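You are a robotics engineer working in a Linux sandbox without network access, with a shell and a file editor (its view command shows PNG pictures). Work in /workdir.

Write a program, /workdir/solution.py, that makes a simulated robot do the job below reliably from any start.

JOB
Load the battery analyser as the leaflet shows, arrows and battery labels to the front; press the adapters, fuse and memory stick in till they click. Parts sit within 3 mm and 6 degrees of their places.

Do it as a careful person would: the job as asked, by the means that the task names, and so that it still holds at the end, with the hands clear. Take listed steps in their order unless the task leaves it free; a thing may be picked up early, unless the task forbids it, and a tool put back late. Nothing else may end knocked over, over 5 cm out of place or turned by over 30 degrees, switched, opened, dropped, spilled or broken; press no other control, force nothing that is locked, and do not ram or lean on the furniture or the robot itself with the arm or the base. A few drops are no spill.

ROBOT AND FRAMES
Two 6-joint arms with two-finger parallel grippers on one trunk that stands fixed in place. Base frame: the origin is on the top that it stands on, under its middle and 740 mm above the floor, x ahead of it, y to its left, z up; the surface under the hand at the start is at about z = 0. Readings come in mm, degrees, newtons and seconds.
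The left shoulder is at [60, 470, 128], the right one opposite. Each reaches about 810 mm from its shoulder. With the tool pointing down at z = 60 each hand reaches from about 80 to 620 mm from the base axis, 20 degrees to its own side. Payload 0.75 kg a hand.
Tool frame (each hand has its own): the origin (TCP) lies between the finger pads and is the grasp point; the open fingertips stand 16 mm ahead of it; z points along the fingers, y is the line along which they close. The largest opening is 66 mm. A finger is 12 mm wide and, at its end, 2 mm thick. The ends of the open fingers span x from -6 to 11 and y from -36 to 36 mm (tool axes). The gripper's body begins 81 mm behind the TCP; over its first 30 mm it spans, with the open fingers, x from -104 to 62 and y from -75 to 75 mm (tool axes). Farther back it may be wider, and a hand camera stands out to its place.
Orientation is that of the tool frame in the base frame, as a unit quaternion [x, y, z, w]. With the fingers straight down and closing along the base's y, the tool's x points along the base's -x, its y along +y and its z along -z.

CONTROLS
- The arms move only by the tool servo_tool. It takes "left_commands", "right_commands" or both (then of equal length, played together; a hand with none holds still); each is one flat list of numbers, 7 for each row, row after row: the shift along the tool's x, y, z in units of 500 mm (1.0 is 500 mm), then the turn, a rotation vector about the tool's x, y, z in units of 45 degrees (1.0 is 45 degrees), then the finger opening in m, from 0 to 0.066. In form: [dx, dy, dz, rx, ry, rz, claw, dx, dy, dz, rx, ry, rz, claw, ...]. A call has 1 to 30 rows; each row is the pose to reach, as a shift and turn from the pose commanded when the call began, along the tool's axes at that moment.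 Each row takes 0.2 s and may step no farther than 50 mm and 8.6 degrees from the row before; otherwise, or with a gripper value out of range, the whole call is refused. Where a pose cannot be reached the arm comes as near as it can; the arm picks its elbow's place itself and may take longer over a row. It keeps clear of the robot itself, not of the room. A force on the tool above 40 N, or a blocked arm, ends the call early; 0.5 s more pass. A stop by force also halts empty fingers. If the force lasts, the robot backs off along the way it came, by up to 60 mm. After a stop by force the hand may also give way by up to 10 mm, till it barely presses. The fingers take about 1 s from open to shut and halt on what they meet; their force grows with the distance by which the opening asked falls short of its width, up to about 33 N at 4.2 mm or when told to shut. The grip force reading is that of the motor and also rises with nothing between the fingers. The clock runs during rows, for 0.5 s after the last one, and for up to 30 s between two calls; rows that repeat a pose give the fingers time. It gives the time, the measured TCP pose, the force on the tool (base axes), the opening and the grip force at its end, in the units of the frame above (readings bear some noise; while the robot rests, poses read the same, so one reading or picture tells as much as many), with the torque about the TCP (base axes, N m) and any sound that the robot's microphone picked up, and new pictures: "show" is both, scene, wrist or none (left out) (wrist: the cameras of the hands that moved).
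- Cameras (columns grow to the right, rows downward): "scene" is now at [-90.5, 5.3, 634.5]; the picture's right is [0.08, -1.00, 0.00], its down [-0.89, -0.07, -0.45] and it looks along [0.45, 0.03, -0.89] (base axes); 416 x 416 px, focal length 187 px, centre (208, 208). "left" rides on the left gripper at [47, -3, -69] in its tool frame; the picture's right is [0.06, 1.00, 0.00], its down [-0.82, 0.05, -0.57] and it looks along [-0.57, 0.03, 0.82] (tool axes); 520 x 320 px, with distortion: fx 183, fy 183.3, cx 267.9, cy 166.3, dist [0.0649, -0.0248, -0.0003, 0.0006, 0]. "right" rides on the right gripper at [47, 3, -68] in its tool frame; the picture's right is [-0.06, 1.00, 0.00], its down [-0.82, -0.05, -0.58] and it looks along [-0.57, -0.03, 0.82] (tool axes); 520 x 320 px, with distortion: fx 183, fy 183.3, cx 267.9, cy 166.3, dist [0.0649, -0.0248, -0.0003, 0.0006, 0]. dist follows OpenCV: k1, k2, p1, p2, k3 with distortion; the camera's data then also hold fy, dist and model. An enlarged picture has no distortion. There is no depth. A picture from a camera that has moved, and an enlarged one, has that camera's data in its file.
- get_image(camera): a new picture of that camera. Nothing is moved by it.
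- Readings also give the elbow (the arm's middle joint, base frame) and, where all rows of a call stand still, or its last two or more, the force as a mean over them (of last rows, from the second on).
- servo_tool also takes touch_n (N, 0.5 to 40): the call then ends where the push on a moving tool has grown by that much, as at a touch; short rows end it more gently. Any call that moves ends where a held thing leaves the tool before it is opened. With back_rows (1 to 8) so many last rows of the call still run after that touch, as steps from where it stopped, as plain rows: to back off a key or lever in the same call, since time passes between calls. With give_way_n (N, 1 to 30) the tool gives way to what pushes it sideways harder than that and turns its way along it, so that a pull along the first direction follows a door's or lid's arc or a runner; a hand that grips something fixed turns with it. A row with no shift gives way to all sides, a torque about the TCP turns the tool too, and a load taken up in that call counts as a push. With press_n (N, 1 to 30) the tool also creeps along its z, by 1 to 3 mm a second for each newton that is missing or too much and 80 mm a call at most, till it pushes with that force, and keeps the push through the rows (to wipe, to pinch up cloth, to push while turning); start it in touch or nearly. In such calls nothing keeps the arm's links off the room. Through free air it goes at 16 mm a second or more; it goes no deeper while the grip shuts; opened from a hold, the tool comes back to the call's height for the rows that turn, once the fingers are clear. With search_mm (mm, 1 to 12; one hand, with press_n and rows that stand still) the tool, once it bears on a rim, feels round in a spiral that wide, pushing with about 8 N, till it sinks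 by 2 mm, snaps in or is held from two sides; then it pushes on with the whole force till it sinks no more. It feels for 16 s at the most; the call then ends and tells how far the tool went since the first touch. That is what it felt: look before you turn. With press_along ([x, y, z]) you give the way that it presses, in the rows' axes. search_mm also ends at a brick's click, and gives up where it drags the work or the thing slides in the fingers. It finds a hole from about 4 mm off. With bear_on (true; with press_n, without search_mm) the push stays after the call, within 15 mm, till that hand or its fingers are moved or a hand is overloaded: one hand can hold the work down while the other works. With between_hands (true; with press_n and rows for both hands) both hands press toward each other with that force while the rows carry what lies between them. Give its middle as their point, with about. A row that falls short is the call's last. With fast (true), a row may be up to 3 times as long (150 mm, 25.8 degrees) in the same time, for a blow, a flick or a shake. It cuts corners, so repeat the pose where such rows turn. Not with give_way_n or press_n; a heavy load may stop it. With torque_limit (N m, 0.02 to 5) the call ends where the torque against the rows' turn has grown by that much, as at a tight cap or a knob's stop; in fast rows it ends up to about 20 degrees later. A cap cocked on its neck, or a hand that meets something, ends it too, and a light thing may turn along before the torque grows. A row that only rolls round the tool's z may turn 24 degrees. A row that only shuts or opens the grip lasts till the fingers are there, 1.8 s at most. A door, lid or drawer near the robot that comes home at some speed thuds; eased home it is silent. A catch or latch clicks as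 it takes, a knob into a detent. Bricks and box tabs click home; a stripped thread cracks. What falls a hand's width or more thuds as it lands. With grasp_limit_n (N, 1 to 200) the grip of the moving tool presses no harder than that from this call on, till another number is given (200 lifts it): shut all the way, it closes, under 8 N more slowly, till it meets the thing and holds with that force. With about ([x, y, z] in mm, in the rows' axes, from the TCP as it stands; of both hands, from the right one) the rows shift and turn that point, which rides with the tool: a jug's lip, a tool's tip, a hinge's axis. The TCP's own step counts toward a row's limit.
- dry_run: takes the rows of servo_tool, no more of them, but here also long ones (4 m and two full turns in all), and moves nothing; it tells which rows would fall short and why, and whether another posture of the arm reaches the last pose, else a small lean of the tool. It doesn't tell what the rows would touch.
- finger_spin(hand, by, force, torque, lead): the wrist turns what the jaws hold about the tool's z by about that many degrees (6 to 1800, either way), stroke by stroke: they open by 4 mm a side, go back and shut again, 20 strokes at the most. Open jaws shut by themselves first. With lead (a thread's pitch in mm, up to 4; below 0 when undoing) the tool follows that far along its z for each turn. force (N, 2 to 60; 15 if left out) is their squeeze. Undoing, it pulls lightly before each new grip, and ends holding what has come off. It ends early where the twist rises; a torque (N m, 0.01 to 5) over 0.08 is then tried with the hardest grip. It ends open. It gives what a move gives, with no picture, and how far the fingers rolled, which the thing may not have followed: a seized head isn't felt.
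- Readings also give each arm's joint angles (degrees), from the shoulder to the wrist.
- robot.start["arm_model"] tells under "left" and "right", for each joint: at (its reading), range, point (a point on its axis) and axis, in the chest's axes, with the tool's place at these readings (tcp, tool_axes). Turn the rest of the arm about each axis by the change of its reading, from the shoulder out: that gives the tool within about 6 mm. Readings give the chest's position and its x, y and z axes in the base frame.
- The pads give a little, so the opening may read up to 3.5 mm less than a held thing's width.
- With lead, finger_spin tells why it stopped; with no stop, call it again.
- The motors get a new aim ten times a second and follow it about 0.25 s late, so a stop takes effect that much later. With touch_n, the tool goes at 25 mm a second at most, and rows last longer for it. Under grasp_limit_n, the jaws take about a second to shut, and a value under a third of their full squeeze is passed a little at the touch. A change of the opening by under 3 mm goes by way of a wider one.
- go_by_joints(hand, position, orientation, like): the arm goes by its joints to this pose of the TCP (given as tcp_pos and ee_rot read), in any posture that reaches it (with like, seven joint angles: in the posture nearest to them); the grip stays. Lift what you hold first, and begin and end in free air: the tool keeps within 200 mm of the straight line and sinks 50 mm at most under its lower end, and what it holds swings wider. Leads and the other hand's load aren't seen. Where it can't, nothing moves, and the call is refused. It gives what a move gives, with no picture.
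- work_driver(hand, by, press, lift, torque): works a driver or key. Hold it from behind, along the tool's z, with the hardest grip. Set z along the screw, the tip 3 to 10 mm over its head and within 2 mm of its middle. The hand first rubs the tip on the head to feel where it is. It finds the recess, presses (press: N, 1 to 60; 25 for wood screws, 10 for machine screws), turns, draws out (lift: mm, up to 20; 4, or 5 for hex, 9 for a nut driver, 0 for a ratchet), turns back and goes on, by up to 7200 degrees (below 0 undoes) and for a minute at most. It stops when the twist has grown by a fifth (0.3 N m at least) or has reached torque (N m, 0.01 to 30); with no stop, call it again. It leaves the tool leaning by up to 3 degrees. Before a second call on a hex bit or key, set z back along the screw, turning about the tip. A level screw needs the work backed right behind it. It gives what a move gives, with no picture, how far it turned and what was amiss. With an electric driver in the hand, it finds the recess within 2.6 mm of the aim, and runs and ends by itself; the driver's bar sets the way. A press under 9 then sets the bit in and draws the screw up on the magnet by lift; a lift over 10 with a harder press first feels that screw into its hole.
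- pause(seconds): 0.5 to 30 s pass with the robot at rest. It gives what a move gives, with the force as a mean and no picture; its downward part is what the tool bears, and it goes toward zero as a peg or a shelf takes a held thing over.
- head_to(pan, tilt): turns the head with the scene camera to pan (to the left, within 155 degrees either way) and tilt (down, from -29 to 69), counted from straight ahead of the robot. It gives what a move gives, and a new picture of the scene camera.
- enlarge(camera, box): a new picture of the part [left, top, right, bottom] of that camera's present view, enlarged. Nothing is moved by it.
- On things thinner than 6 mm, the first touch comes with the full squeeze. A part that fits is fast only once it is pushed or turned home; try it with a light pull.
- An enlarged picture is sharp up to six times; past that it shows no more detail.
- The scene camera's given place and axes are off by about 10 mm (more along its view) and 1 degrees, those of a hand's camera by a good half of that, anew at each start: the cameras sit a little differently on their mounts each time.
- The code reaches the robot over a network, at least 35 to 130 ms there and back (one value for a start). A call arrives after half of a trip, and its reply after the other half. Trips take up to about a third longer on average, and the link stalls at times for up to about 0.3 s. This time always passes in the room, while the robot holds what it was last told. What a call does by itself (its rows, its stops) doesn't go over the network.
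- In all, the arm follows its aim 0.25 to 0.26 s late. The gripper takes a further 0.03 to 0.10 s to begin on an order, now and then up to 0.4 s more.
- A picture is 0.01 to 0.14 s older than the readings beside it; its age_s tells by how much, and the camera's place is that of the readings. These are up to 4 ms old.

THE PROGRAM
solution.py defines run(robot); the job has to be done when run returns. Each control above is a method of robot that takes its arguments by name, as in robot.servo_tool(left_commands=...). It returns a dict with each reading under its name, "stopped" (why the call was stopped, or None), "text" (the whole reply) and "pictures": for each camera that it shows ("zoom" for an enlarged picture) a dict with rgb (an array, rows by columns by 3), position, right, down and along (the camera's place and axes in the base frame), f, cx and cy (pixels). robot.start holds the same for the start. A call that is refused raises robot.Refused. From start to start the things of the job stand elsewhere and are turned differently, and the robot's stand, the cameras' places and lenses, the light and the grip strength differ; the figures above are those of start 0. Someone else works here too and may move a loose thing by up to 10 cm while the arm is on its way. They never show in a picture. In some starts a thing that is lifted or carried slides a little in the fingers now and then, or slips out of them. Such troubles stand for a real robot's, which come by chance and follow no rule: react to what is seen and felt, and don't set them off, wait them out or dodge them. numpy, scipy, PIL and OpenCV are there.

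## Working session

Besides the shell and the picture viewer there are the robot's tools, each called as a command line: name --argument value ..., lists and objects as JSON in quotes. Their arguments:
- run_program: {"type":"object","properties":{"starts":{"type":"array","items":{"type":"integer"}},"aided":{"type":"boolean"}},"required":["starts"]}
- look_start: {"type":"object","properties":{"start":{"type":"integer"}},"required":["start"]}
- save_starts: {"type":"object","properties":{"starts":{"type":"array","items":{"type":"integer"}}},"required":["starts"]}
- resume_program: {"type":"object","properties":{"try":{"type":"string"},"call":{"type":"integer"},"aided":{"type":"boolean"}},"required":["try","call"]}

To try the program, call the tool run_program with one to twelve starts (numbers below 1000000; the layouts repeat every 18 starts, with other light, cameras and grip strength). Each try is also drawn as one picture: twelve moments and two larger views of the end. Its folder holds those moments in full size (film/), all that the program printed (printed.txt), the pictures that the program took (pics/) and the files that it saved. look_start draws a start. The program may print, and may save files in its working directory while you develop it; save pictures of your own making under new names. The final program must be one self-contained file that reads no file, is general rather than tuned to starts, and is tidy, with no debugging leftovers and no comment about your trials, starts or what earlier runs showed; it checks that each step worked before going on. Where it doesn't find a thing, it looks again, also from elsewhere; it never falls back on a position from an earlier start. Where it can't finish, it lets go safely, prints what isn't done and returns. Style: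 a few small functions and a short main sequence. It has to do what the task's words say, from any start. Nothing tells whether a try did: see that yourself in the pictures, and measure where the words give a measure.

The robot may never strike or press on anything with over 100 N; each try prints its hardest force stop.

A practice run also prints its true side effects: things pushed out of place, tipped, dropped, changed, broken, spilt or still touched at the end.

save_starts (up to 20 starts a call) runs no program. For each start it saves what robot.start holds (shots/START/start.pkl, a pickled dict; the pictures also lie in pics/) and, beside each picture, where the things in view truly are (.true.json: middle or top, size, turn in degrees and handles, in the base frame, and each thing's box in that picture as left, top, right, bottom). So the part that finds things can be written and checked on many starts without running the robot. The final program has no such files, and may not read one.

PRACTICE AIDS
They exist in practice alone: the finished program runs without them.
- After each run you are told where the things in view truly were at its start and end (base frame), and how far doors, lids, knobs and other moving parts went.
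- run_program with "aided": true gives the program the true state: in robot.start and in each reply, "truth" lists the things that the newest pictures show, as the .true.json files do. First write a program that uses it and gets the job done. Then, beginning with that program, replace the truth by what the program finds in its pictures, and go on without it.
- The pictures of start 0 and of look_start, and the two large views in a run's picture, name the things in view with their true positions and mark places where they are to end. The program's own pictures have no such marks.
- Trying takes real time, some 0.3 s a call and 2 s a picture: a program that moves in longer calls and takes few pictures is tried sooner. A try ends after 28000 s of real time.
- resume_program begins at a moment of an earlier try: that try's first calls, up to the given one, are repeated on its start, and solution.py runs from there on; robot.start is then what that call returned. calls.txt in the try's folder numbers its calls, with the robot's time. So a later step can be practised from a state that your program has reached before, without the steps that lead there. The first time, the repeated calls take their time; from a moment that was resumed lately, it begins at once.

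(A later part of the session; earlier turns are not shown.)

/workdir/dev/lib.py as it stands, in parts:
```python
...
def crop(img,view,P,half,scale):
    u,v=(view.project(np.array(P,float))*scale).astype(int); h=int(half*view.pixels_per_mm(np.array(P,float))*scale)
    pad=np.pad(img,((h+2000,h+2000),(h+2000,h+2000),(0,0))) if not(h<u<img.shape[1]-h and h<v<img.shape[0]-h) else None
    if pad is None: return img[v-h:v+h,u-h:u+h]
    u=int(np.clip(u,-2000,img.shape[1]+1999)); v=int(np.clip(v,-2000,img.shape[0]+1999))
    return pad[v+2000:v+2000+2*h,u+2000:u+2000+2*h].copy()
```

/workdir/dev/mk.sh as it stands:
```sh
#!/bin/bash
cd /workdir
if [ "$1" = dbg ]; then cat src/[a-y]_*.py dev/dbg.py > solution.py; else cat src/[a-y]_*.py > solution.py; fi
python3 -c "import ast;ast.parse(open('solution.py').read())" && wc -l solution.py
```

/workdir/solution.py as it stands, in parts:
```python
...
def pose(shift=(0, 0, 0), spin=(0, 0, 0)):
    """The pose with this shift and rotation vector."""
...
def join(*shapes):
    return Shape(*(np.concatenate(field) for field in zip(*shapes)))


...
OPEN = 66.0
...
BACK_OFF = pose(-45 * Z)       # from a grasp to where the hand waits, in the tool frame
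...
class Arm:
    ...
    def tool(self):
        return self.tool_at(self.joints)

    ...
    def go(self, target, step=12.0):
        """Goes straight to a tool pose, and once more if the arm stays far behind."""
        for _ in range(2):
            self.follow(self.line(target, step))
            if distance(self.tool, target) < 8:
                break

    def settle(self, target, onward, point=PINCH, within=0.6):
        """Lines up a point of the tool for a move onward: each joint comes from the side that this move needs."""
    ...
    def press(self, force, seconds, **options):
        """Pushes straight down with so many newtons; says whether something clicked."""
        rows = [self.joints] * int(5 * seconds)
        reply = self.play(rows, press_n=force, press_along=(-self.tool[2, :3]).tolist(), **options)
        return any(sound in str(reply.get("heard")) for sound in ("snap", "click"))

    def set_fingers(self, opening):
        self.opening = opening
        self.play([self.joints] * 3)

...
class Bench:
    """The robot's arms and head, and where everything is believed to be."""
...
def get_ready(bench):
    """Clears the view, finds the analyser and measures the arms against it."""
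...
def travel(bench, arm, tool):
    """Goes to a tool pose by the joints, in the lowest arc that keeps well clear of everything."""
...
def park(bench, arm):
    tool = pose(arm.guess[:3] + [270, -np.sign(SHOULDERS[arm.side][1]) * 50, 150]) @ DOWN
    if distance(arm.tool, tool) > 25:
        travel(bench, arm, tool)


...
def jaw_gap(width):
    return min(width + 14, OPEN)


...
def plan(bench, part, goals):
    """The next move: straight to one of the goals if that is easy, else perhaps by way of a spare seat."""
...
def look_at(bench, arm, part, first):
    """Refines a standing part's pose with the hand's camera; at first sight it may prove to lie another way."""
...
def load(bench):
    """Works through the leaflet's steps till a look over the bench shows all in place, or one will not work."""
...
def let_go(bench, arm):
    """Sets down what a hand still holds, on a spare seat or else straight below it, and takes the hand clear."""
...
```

View /workdir/view/ends.png

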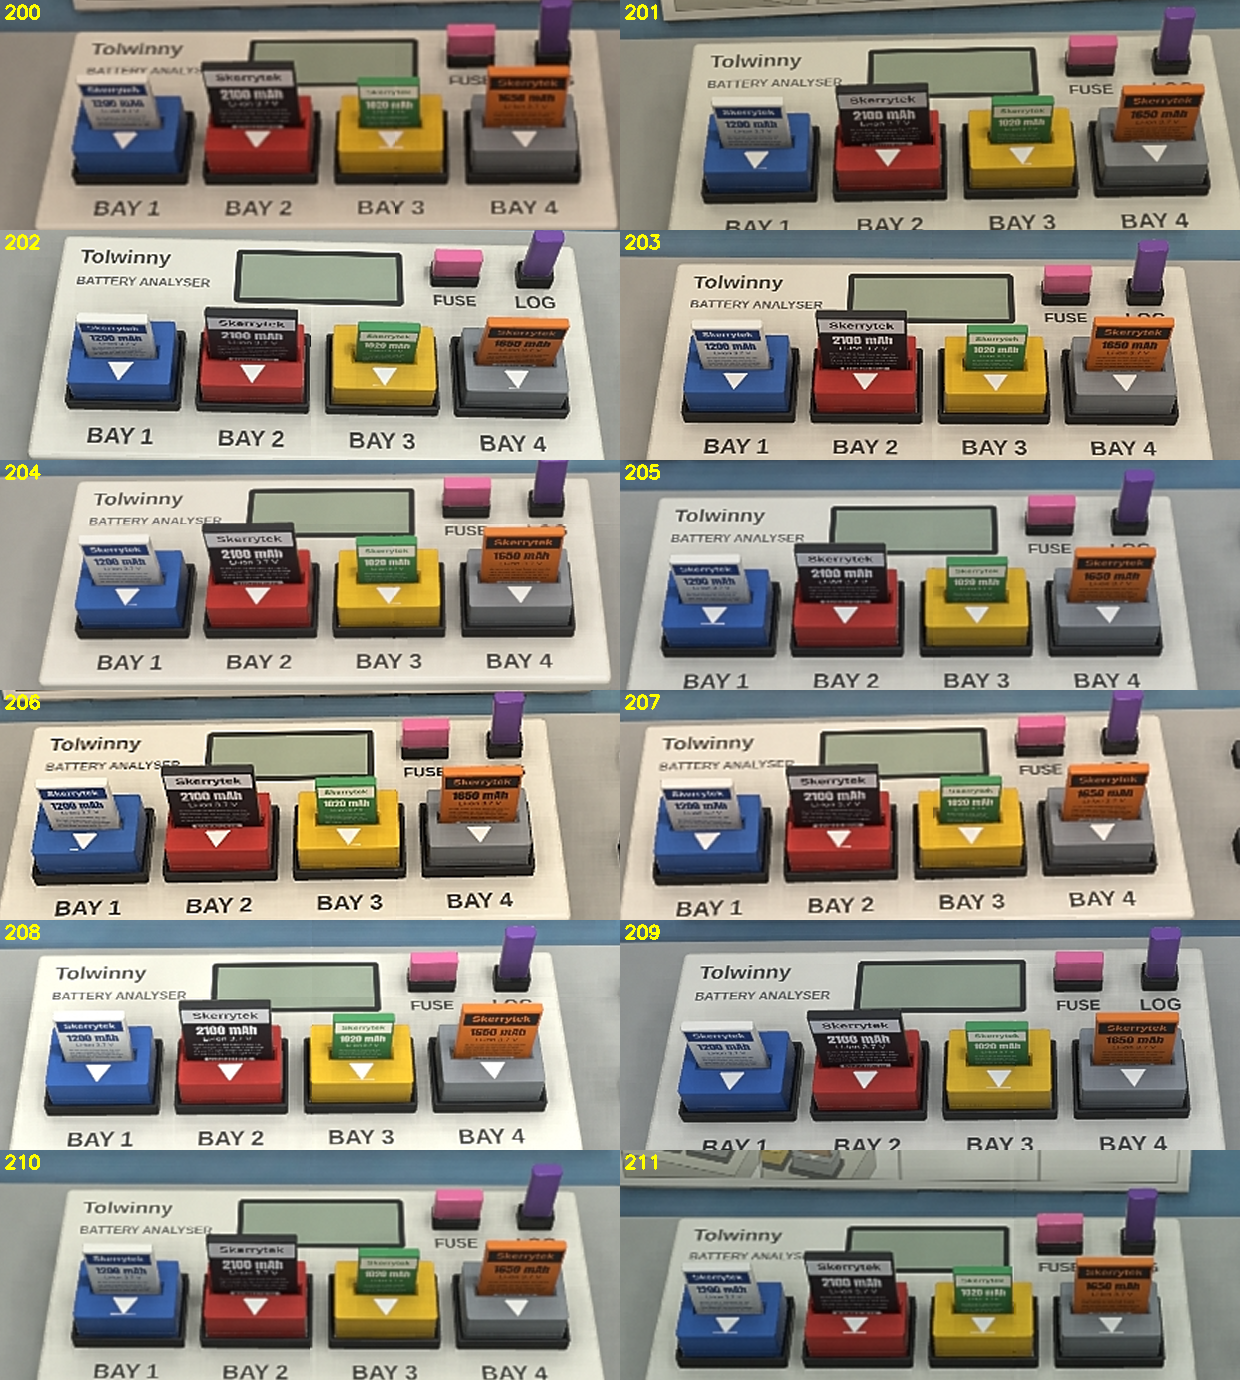

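run_program --starts '[212,213,214,215,216,217,230,231,232,233,234,235]'

```text
start 212: the program ran to its end; ended at 875 s after 800 calls; force stops 0; side effects: none; picture: runs/039_start212/film.png
truly, at the start (base frame, mm): white battery middle [367.0, -184.0, 36.0], turned -90.0 degrees; black battery middle [292.0, -269.0, 41.0], turned -90.0 degrees; green battery middle [367.0, -269.0, 35.0], turned -90.0 degrees; orange battery middle [292.0, -184.0, 39.0], turned -90.0 degrees; blue adapter middle [276.0, 448.0, 18.0], turned 17.0 degrees; red adapter middle [430.0, 385.0, 22.0], turned -37.0 degrees; yellow adapter middle [93.0, 115.0, 14.0], turned -116.0 degrees; grey adapter middle [465.0, 266.0, 22.0], turned 100.0 degrees; memory stick middle [442.0, -184.0, 34.0], turned -90.0 degrees; blade fuse middle [508.0, -228.0, 5.0], turned -108.0 degrees; battery analyser middle [367.0, 51.0, 40.0], turned -90.0 degrees; analyser board middle [367.0, 51.0, 12.0], turned -90.0 degrees; analyser leaflet middle [610.0, 45.0, 133.0], turned -90.0 degrees
truly, at the end (base frame, mm): white battery middle [346.0, 163.0, 100.0], turned -90.0 degrees; black battery middle [346.0, 88.0, 105.0], turned -90.0 degrees; green battery middle [345.0, 13.0, 98.0], turned -90.0 degrees; orange battery middle [346.0, -62.0, 102.0], turned -91.0 degrees; blue adapter middle [346.0, 163.0, 74.0], turned -90.0 degrees; red adapter middle [346.0, 88.0, 74.0], turned -90.0 degrees; yellow adapter middle [346.0, 13.0, 74.0], turned -90.0 degrees; grey adapter middle [346.0, -62.0, 74.0], turned -90.0 degrees; memory stick middle [416.0, -84.0, 86.0], turned -90.0 degrees; blade fuse middle [416.0, -34.0, 74.0], turned -90.0 degrees; battery analyser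 middle [368.0, 50.0, 40.0], turned -90.0 degrees
yellow adapter: it is not where it was seen
the analyser is loaded

start 213: the program ran to its end; ended at 745 s after 566 calls; force stops 0; side effects: none; picture: runs/039_start213/film.png
truly, at the start (base frame, mm): white battery middle [217.0, -234.0, 36.0], turned -90.0 degrees; black battery middle [142.0, -319.0, 41.0], turned -90.0 degrees; green battery middle [217.0, -319.0, 35.0], turned -90.0 degrees; orange battery middle [142.0, -234.0, 39.0], turned -90.0 degrees; blue adapter middle [113.0, 321.0, 22.0], turned 5.0 degrees; red adapter middle [221.0, 424.0, 14.0], turned 126.0 degrees; yellow adapter middle [358.0, 320.0, 18.0], turned -78.0 degrees; grey adapter middle [81.0, 173.0, 19.0], turned 171.0 degrees; memory stick middle [292.0, -234.0, 34.0], turned -90.0 degrees; blade fuse middle [331.0, -315.0, 22.0], turned -64.0 degrees; battery analyser middle [217.0, 1.0, 40.0], turned -90.0 degrees; analyser leaflet middle [476.0, 22.0, 133.0], turned -92.0 degrees; analyser board middle [217.0, 1.0, 12.0], turned -90.0 degrees
truly, at the end (base frame, mm): white battery middle [195.0, 114.0, 100.0], turned -90.0 degrees; black battery middle [195.0, 38.0, 105.0], turned -90.0 degrees; green battery middle [195.0, -36.0, 99.0], turned -90.0 degrees; orange battery middle [195.0, -112.0, 103.0], turned -90.0 degrees; blue adapter middle [195.0, 113.0, 74.0], turned -90.0 degrees; red adapter middle [195.0, 39.0, 74.0], turned -90.0 degrees; yellow adapter middle [195.0, -36.0, 74.0], turned -90.0 degrees; grey adapter middle [195.0, -111.0, 74.0], turned -90.0 degrees; memory stick middle [265.0, -133.0, 87.0], turned -92.0 degrees; blade fuse middle [265.0, -84.0, 74.0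], turned 90.0 degrees; analyser leaflet middle [476.0, 22.0, 133.0], turned -92.0 degrees
black battery: it does not go in
the analyser is loaded

start 214: the program ran to its end; ended at 610 s after 465 calls; force stops 0; side effects: none; picture: runs/039_start214/film.png
truly, at the start (base frame, mm): white battery middle [217.0, -234.0, 36.0], turned -90.0 degrees; black battery middle [142.0, -319.0, 41.0], turned -90.0 degrees; green battery middle [217.0, -319.0, 35.0], turned -90.0 degrees; orange battery middle [142.0, -234.0, 39.0], turned -90.0 degrees; blue adapter middle [102.0, 211.0, 22.0], turned -171.0 degrees; red adapter middle [227.0, 416.0, 14.0], turned -119.0 degrees; yellow adapter middle [219.0, 258.0, 22.0], turned -99.0 degrees; grey adapter middle [350.0, 303.0, 20.0], turned 29.0 degrees; memory stick middle [292.0, -234.0, 34.0], turned -90.0 degrees; blade fuse middle [-30.0, -181.0, 14.0], turned -84.0 degrees; analyser leaflet middle [465.0, 5.0, 133.0], turned -90.0 degrees; battery analyser middle [217.0, 1.0, 40.0], turned -90.0 degrees; analyser board middle [217.0, 1.0, 12.0], turned -90.0 degrees
truly, at the end (base frame, mm): white battery middle [195.0, 113.0, 100.0], turned -90.0 degrees; black battery middle [195.0, 38.0, 105.0], turned -90.0 degrees; green battery middle [195.0, -37.0, 98.0], turned -90.0 degrees; orange battery middle [195.0, -112.0, 102.0], turned -90.0 degrees; blue adapter middle [195.0, 113.0, 74.0], turned -90.0 degrees; red adapter middle [195.0, 38.0, 74.0], turned -90.0 degrees; yellow adapter middle [195.0, -37.0, 74.0], turned -90.0 degrees; grey adapter middle [195.0, -112.0, 74.0], turned -90.0 degrees; memory stick middle [265.0, -134.0, 86.0], turned -90.0 degrees; blade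 fuse middle [265.0, -85.0, 74.0], turned 90.0 degrees
the analyser is loaded

start 215: the program ran to its end; ended at 1067 s after 769 calls; force stops 0; side effects: none; picture: runs/039_start215/film.png
truly, at the start (base frame, mm): white battery middle [217.0, -234.0, 36.0], turned -90.0 degrees; black battery middle [142.0, -319.0, 41.0], turned -90.0 degrees; green battery middle [217.0, -319.0, 35.0], turned -90.0 degrees; orange battery middle [142.0, -234.0, 39.0], turned -90.0 degrees; blue adapter middle [290.0, 211.0, 22.0], turned 103.0 degrees; red adapter middle [194.0, 293.0, 22.0], turned 71.0 degrees; yellow adapter middle [70.0, 153.0, 18.0], turned 155.0 degrees; grey adapter middle [325.0, 381.0, 20.0], turned -148.0 degrees; memory stick middle [292.0, -234.0, 34.0], turned -90.0 degrees; blade fuse middle [370.0, -306.0, 15.0], turned -174.0 degrees; battery analyser middle [217.0, 1.0, 40.0], turned -90.0 degrees; analyser leaflet middle [464.0, -27.0, 133.0], turned -94.0 degrees; analyser board middle [217.0, 1.0, 12.0], turned -90.0 degrees
truly, at the end (base frame, mm): white battery middle [196.0, 115.0, 101.0], turned -90.0 degrees; black battery middle [196.0, 39.0, 105.0], turned -90.0 degrees; green battery middle [196.0, -36.0, 99.0], turned -90.0 degrees; orange battery middle [196.0, -111.0, 103.0], turned -90.0 degrees; blue adapter middle [195.0, 114.0, 75.0], turned -90.0 degrees; red adapter middle [195.0, 39.0, 74.0], turned -90.0 degrees; yellow adapter middle [195.0, -36.0, 74.0], turned -90.0 degrees; grey adapter middle [195.0, -111.0, 74.0], turned -89.0 degrees; memory stick middle [266.0, -134.0, 86.0], turned -90.0 degrees; blade fuse middle [265.0, -84.0, 74.0], turned -91.0 degrees
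yellow adapter: it is not where it was seen
yellow adapter: the right arm falls short
yellow adapter: it is not where it was seen
yellow adapter: the left arm falls short
white battery: it does not go in
black battery: it does not go in
the analyser is loaded

start 216: the program ran to its end; ended at 713 s after 539 calls; force stops 0; side effects: none; picture: runs/039_start216/film.png
truly, at the start (base frame, mm): white battery middle [317.0, -234.0, 36.0], turned -90.0 degrees; black battery middle [242.0, -319.0, 41.0], turned -90.0 degrees; green battery middle [317.0, -319.0, 35.0], turned -90.0 degrees; orange battery middle [242.0, -234.0, 39.0], turned -90.0 degrees; blue adapter middle [86.0, 76.0, 14.0], turned 77.0 degrees; red adapter middle [247.0, 254.0, 22.0], turned -40.0 degrees; yellow adapter middle [194.0, 357.0, 22.0], turned -142.0 degrees; grey adapter middle [310.0, 425.0, 14.0], turned -169.0 degrees; memory stick middle [392.0, -234.0, 34.0], turned -90.0 degrees; blade fuse middle [464.0, -331.0, 5.0], turned -92.0 degrees; battery analyser middle [317.0, 1.0, 40.0], turned -90.0 degrees; analyser board middle [317.0, 1.0, 12.0], turned -90.0 degrees; analyser leaflet middle [556.0, 27.0, 133.0], turned -92.0 degrees
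truly, at the end (base frame, mm): white battery middle [296.0, 114.0, 100.0], turned -90.0 degrees; black battery middle [295.0, 39.0, 105.0], turned -90.0 degrees; green battery middle [295.0, -36.0, 98.0], turned -91.0 degrees; orange battery middle [295.0, -111.0, 103.0], turned -90.0 degrees; blue adapter middle [295.0, 113.0, 74.0], turned -90.0 degrees; red adapter middle [295.0, 38.0, 74.0], turned -90.0 degrees; yellow adapter middle [295.0, -37.0, 74.0], turned -90.0 degrees; grey adapter middle [295.0, -111.0, 74.0], turned -90.0 degrees; memory stick middle [365.0, -134.0, 86.0], turned -90.0 degrees; blade fuse middle [365.0, -84.0, 74.0], turned -90.0 degrees
the analyser is loaded

start 217: the program ran to its end; ended at 713 s after 513 calls; force stops 0; side effects: none; picture: runs/039_start217/film.png
truly, at the start (base frame, mm): white battery middle [267.0, -184.0, 36.0], turned -90.0 degrees; black battery middle [192.0, -269.0, 41.0], turned -90.0 degrees; green battery middle [267.0, -269.0, 35.0], turned -90.0 degrees; orange battery middle [192.0, -184.0, 39.0], turned -90.0 degrees; blue adapter middle [288.0, 361.0, 22.0], turned 33.0 degrees; red adapter middle [18.0, 270.0, 14.0], turned -68.0 degrees; yellow adapter middle [240.0, 476.0, 14.0], turned 154.0 degrees; grey adapter middle [392.0, 393.0, 21.0], turned 34.0 degrees; memory stick middle [342.0, -184.0, 34.0], turned -90.0 degrees; blade fuse middle [423.0, -340.0, 14.0], turned -161.0 degrees; battery analyser middle [267.0, 51.0, 40.0], turned -90.0 degrees; analyser leaflet middle [522.0, 32.0, 133.0], turned -92.0 degrees; analyser board middle [267.0, 51.0, 12.0], turned -90.0 degrees
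truly, at the end (base frame, mm): white battery middle [245.0, 164.0, 100.0], turned -90.0 degrees; black battery middle [246.0, 89.0, 105.0], turned -90.0 degrees; green battery middle [246.0, 14.0, 98.0], turned -90.0 degrees; orange battery middle [245.0, -61.0, 102.0], turned -90.0 degrees; blue adapter middle [245.0, 164.0, 74.0], turned -90.0 degrees; red adapter middle [245.0, 89.0, 74.0], turned -90.0 degrees; yellow adapter middle [245.0, 14.0, 74.0], turned -90.0 degrees; grey adapter middle [245.0, -61.0, 74.0], turned -90.0 degrees; memory stick middle [316.0, -83.0, 86.0], turned -90.0 degrees; blade fuse middle [315.0, -33.0, 74.0], turned 90.0 degrees; battery analyser middle [267.0, 51.0, 40.0], turned -90.0 degrees
red adapter: it is not where it was seen
the analyser is loaded

start 230: the program ran to its end; ended at 883 s after 832 calls; force stops 0; side effects: none; picture: runs/039_start230/film.png
truly, at the start (base frame, mm): white battery middle [367.0, -184.0, 36.0], turned -90.0 degrees; black battery middle [292.0, -269.0, 41.0], turned -90.0 degrees; green battery middle [367.0, -269.0, 35.0], turned -90.0 degrees; orange battery middle [292.0, -184.0, 39.0], turned -90.0 degrees; blue adapter middle [276.0, 448.0, 18.0], turned 17.0 degrees; red adapter middle [430.0, 385.0, 22.0], turned -37.0 degrees; yellow adapter middle [93.0, 115.0, 14.0], turned -116.0 degrees; grey adapter middle [465.0, 266.0, 22.0], turned 100.0 degrees; memory stick middle [442.0, -184.0, 34.0], turned -90.0 degrees; blade fuse middle [508.0, -228.0, 5.0], turned -108.0 degrees; battery analyser middle [367.0, 51.0, 40.0], turned -90.0 degrees; analyser board middle [367.0, 51.0, 12.0], turned -90.0 degrees; analyser leaflet middle [610.0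, 45.0, 133.0], turned -90.0 degrees
truly, at the end (base frame, mm): white battery middle [345.0, 163.0, 100.0], turned -90.0 degrees; black battery middle [345.0, 88.0, 105.0], turned -90.0 degrees; green battery middle [345.0, 12.0, 98.0], turned -90.0 degrees; orange battery middle [346.0, -62.0, 102.0], turned -90.0 degrees; blue adapter middle [345.0, 163.0, 74.0], turned -90.0 degrees; red adapter middle [345.0, 88.0, 74.0], turned -90.0 degrees; yellow adapter middle [346.0, 13.0, 74.0], turned -90.0 degrees; grey adapter middle [346.0, -62.0, 74.0], turned -90.0 degrees; memory stick middle [416.0, -84.0, 86.0], turned -90.0 degrees; blade fuse middle [416.0, -35.0, 74.0], turned 90.0 degrees; battery analyser middle [368.0, 50.0, 40.0], turned -90.0 degrees
the analyser is loaded

start 231: the program ran to its end; ended at 759 s after 546 calls; force stops 0; side effects: none; picture: runs/039_start231/film.png
truly, at the start (base frame, mm): white battery middle [217.0, -234.0, 36.0], turned -90.0 degrees; black battery middle [142.0, -319.0, 41.0], turned -90.0 degrees; green battery middle [217.0, -319.0, 35.0], turned -90.0 degrees; orange battery middle [142.0, -234.0, 39.0], turned -90.0 degrees; blue adapter middle [113.0, 321.0, 22.0], turned 5.0 degrees; red adapter middle [221.0, 424.0, 14.0], turned 126.0 degrees; yellow adapter middle [358.0, 320.0, 18.0], turned -78.0 degrees; grey adapter middle [81.0, 173.0, 19.0], turned 171.0 degrees; memory stick middle [292.0, -234.0, 34.0], turned -90.0 degrees; blade fuse middle [331.0, -315.0, 22.0], turned -64.0 degrees; analyser leaflet middle [476.0, 22.0, 133.0], turned -92.0 degrees; battery analyser middle [217.0, 1.0, 40.0], turned -90.0 degrees; analyser board middle [217.0, 1.0,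 12.0], turned -90.0 degrees
truly, at the end (base frame, mm): white battery middle [195.0, 114.0, 100.0], turned -90.0 degrees; black battery middle [195.0, 38.0, 105.0], turned -90.0 degrees; green battery middle [195.0, -37.0, 99.0], turned -90.0 degrees; orange battery middle [195.0, -112.0, 103.0], turned -90.0 degrees; blue adapter middle [195.0, 113.0, 74.0], turned -90.0 degrees; red adapter middle [195.0, 38.0, 74.0], turned -90.0 degrees; yellow adapter middle [195.0, -37.0, 74.0], turned -90.0 degrees; grey adapter middle [195.0, -112.0, 74.0], turned -90.0 degrees; memory stick middle [265.0, -134.0, 86.0], turned -90.0 degrees; blade fuse middle [265.0, -85.0, 74.0], turned -90.0 degrees
the analyser is loaded

start 232: the program ran to its end; ended at 746 s after 547 calls; force stops 0; side effects: none; picture: runs/039_start232/film.png
truly, at the start (base frame, mm): white battery middle [217.0, -234.0, 36.0], turned -90.0 degrees; black battery middle [142.0, -319.0, 41.0], turned -90.0 degrees; green battery middle [217.0, -319.0, 35.0], turned -90.0 degrees; orange battery middle [142.0, -234.0, 39.0], turned -90.0 degrees; blue adapter middle [102.0, 211.0, 22.0], turned -171.0 degrees; red adapter middle [227.0, 416.0, 14.0], turned -119.0 degrees; yellow adapter middle [219.0, 258.0, 22.0], turned -99.0 degrees; grey adapter middle [350.0, 303.0, 20.0], turned 29.0 degrees; memory stick middle [292.0, -234.0, 34.0], turned -90.0 degrees; blade fuse middle [-30.0, -181.0, 14.0], turned -84.0 degrees; analyser leaflet middle [465.0, 5.0, 133.0], turned -90.0 degrees; battery analyser middle [217.0, 1.0, 40.0], turned -90.0 degrees; analyser board middle [217.0, 1.0, 12.0], turned -90.0 degrees
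truly, at the end (base frame, mm): white battery middle [195.0, 113.0, 100.0], turned -90.0 degrees; black battery middle [195.0, 38.0, 105.0], turned -90.0 degrees; green battery middle [195.0, -36.0, 99.0], turned -90.0 degrees; orange battery middle [195.0, -111.0, 102.0], turned -90.0 degrees; blue adapter middle [195.0, 113.0, 74.0], turned -90.0 degrees; red adapter middle [195.0, 38.0, 74.0], turned -90.0 degrees; yellow adapter middle [195.0, -37.0, 74.0], turned -90.0 degrees; grey adapter middle [195.0, -112.0, 74.0], turned -90.0 degrees; memory stick middle [265.0, -134.0, 86.0], turned -90.0 degrees; blade fuse middle [265.0, -84.0, 74.0], turned 90.0 degrees
the analyser is loaded

start 233: the program ran to its end; ended at 785 s after 598 calls; force stops 0; side effects: none; picture: runs/039_start233/film.png
truly, at the start (base frame, mm): white battery middle [217.0, -234.0, 36.0], turned -90.0 degrees; black battery middle [142.0, -319.0, 41.0], turned -90.0 degrees; green battery middle [217.0, -319.0, 35.0], turned -90.0 degrees; orange battery middle [142.0, -234.0, 39.0], turned -90.0 degrees; blue adapter middle [290.0, 211.0, 22.0], turned 103.0 degrees; red adapter middle [194.0, 293.0, 22.0], turned 71.0 degrees; yellow adapter middle [70.0, 153.0, 18.0], turned 155.0 degrees; grey adapter middle [325.0, 381.0, 20.0], turned -148.0 degrees; memory stick middle [292.0, -234.0, 34.0], turned -90.0 degrees; blade fuse middle [370.0, -306.0, 15.0], turned -174.0 degrees; battery analyser middle [217.0, 1.0, 40.0], turned -90.0 degrees; analyser leaflet middle [464.0, -27.0, 133.0], turned -94.0 degrees; analyser board middle [217.0, 1.0, 12.0], turned -90.0 degrees
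truly, at the end (base frame, mm): white battery middle [196.0, 114.0, 100.0], turned -90.0 degrees; black battery middle [196.0, 38.0, 105.0], turned -90.0 degrees; green battery middle [195.0, -36.0, 98.0], turned -90.0 degrees; orange battery middle [196.0, -111.0, 103.0], turned -90.0 degrees; blue adapter middle [195.0, 113.0, 74.0], turned -90.0 degrees; red adapter middle [195.0, 38.0, 74.0], turned -90.0 degrees; yellow adapter middle [195.0, -37.0, 74.0], turned -90.0 degrees; grey adapter middle [195.0, -112.0, 74.0], turned -90.0 degrees; memory stick middle [266.0, -134.0, 86.0], turned -89.0 degrees
the analyser is loaded

start 234: the program ran to its end; ended at 846 s after 820 calls; force stops 0; side effects: none; picture: runs/039_start234/film.png
truly, at the start (base frame, mm): white battery middle [317.0, -234.0, 36.0], turned -90.0 degrees; black battery middle [242.0, -319.0, 41.0], turned -90.0 degrees; green battery middle [317.0, -319.0, 35.0], turned -90.0 degrees; orange battery middle [242.0, -234.0, 39.0], turned -90.0 degrees; blue adapter middle [86.0, 76.0, 14.0], turned 77.0 degrees; red adapter middle [247.0, 254.0, 22.0], turned -40.0 degrees; yellow adapter middle [194.0, 357.0, 22.0], turned -142.0 degrees; grey adapter middle [310.0, 425.0, 14.0], turned -169.0 degrees; memory stick middle [392.0, -234.0, 34.0], turned -90.0 degrees; blade fuse middle [464.0, -331.0, 5.0], turned -92.0 degrees; battery analyser middle [317.0, 1.0, 40.0], turned -90.0 degrees; analyser board middle [317.0, 1.0, 12.0], turned -90.0 degrees; analyser leaflet middle [556.0, 27.0, 133.0], turned -92.0 degrees
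truly, at the end (base frame, mm): white battery middle [296.0, 114.0, 100.0], turned -90.0 degrees; black battery middle [295.0, 39.0, 105.0], turned -90.0 degrees; green battery middle [295.0, -36.0, 99.0], turned -90.0 degrees; orange battery middle [295.0, -111.0, 102.0], turned -91.0 degrees; blue adapter middle [295.0, 113.0, 74.0], turned -90.0 degrees; red adapter middle [295.0, 38.0, 74.0], turned -90.0 degrees; yellow adapter middle [295.0, -37.0, 74.0], turned -90.0 degrees; grey adapter middle [295.0, -112.0, 74.0], turned -90.0 degrees; memory stick middle [366.0, -134.0, 86.0], turned -90.0 degrees; blade fuse middle [365.0, -84.0, 74.0], turned -90.0 degrees
the analyser is loaded

start 235: the program ran to its end; ended at 715 s after 477 calls; force stops 0; side effects: none; picture: runs/039_start235/film.png
truly, at the start (base frame, mm): white battery middle [267.0, -184.0, 36.0], turned -90.0 degrees; black battery middle [192.0, -269.0, 41.0], turned -90.0 degrees; green battery middle [267.0, -269.0, 35.0], turned -90.0 degrees; orange battery middle [192.0, -184.0, 39.0], turned -90.0 degrees; blue adapter middle [288.0, 361.0, 22.0], turned 33.0 degrees; red adapter middle [18.0, 270.0, 14.0], turned -68.0 degrees; yellow adapter middle [240.0, 476.0, 14.0], turned 154.0 degrees; grey adapter middle [392.0, 393.0, 21.0], turned 34.0 degrees; memory stick middle [342.0, -184.0, 34.0], turned -90.0 degrees; blade fuse middle [423.0, -340.0, 14.0], turned -161.0 degrees; battery analyser middle [267.0, 51.0, 40.0], turned -90.0 degrees; analyser leaflet middle [522.0, 32.0, 133.0], turned -92.0 degrees; analyser board middle [267.0, 51.0, 12.0], turned -90.0 degrees
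truly, at the end (base frame, mm): white battery middle [246.0, 164.0, 100.0], turned -90.0 degrees; black battery middle [245.0, 89.0, 105.0], turned -90.0 degrees; green battery middle [246.0, 14.0, 99.0], turned -90.0 degrees; orange battery middle [245.0, -61.0, 103.0], turned -90.0 degrees; blue adapter middle [245.0, 164.0, 74.0], turned -90.0 degrees; red adapter middle [245.0, 89.0, 74.0], turned -90.0 degrees; yellow adapter middle [245.0, 14.0, 74.0], turned -90.0 degrees; grey adapter middle [245.0, -61.0, 74.0], turned -90.0 degrees; memory stick middle [315.0, -83.0, 86.0], turned -90.0 degrees; battery analyser middle [267.0, 51.0, 40.0], turned -90.0 degrees
blue adapter: it is not where it was seen
the analyser is loaded
```

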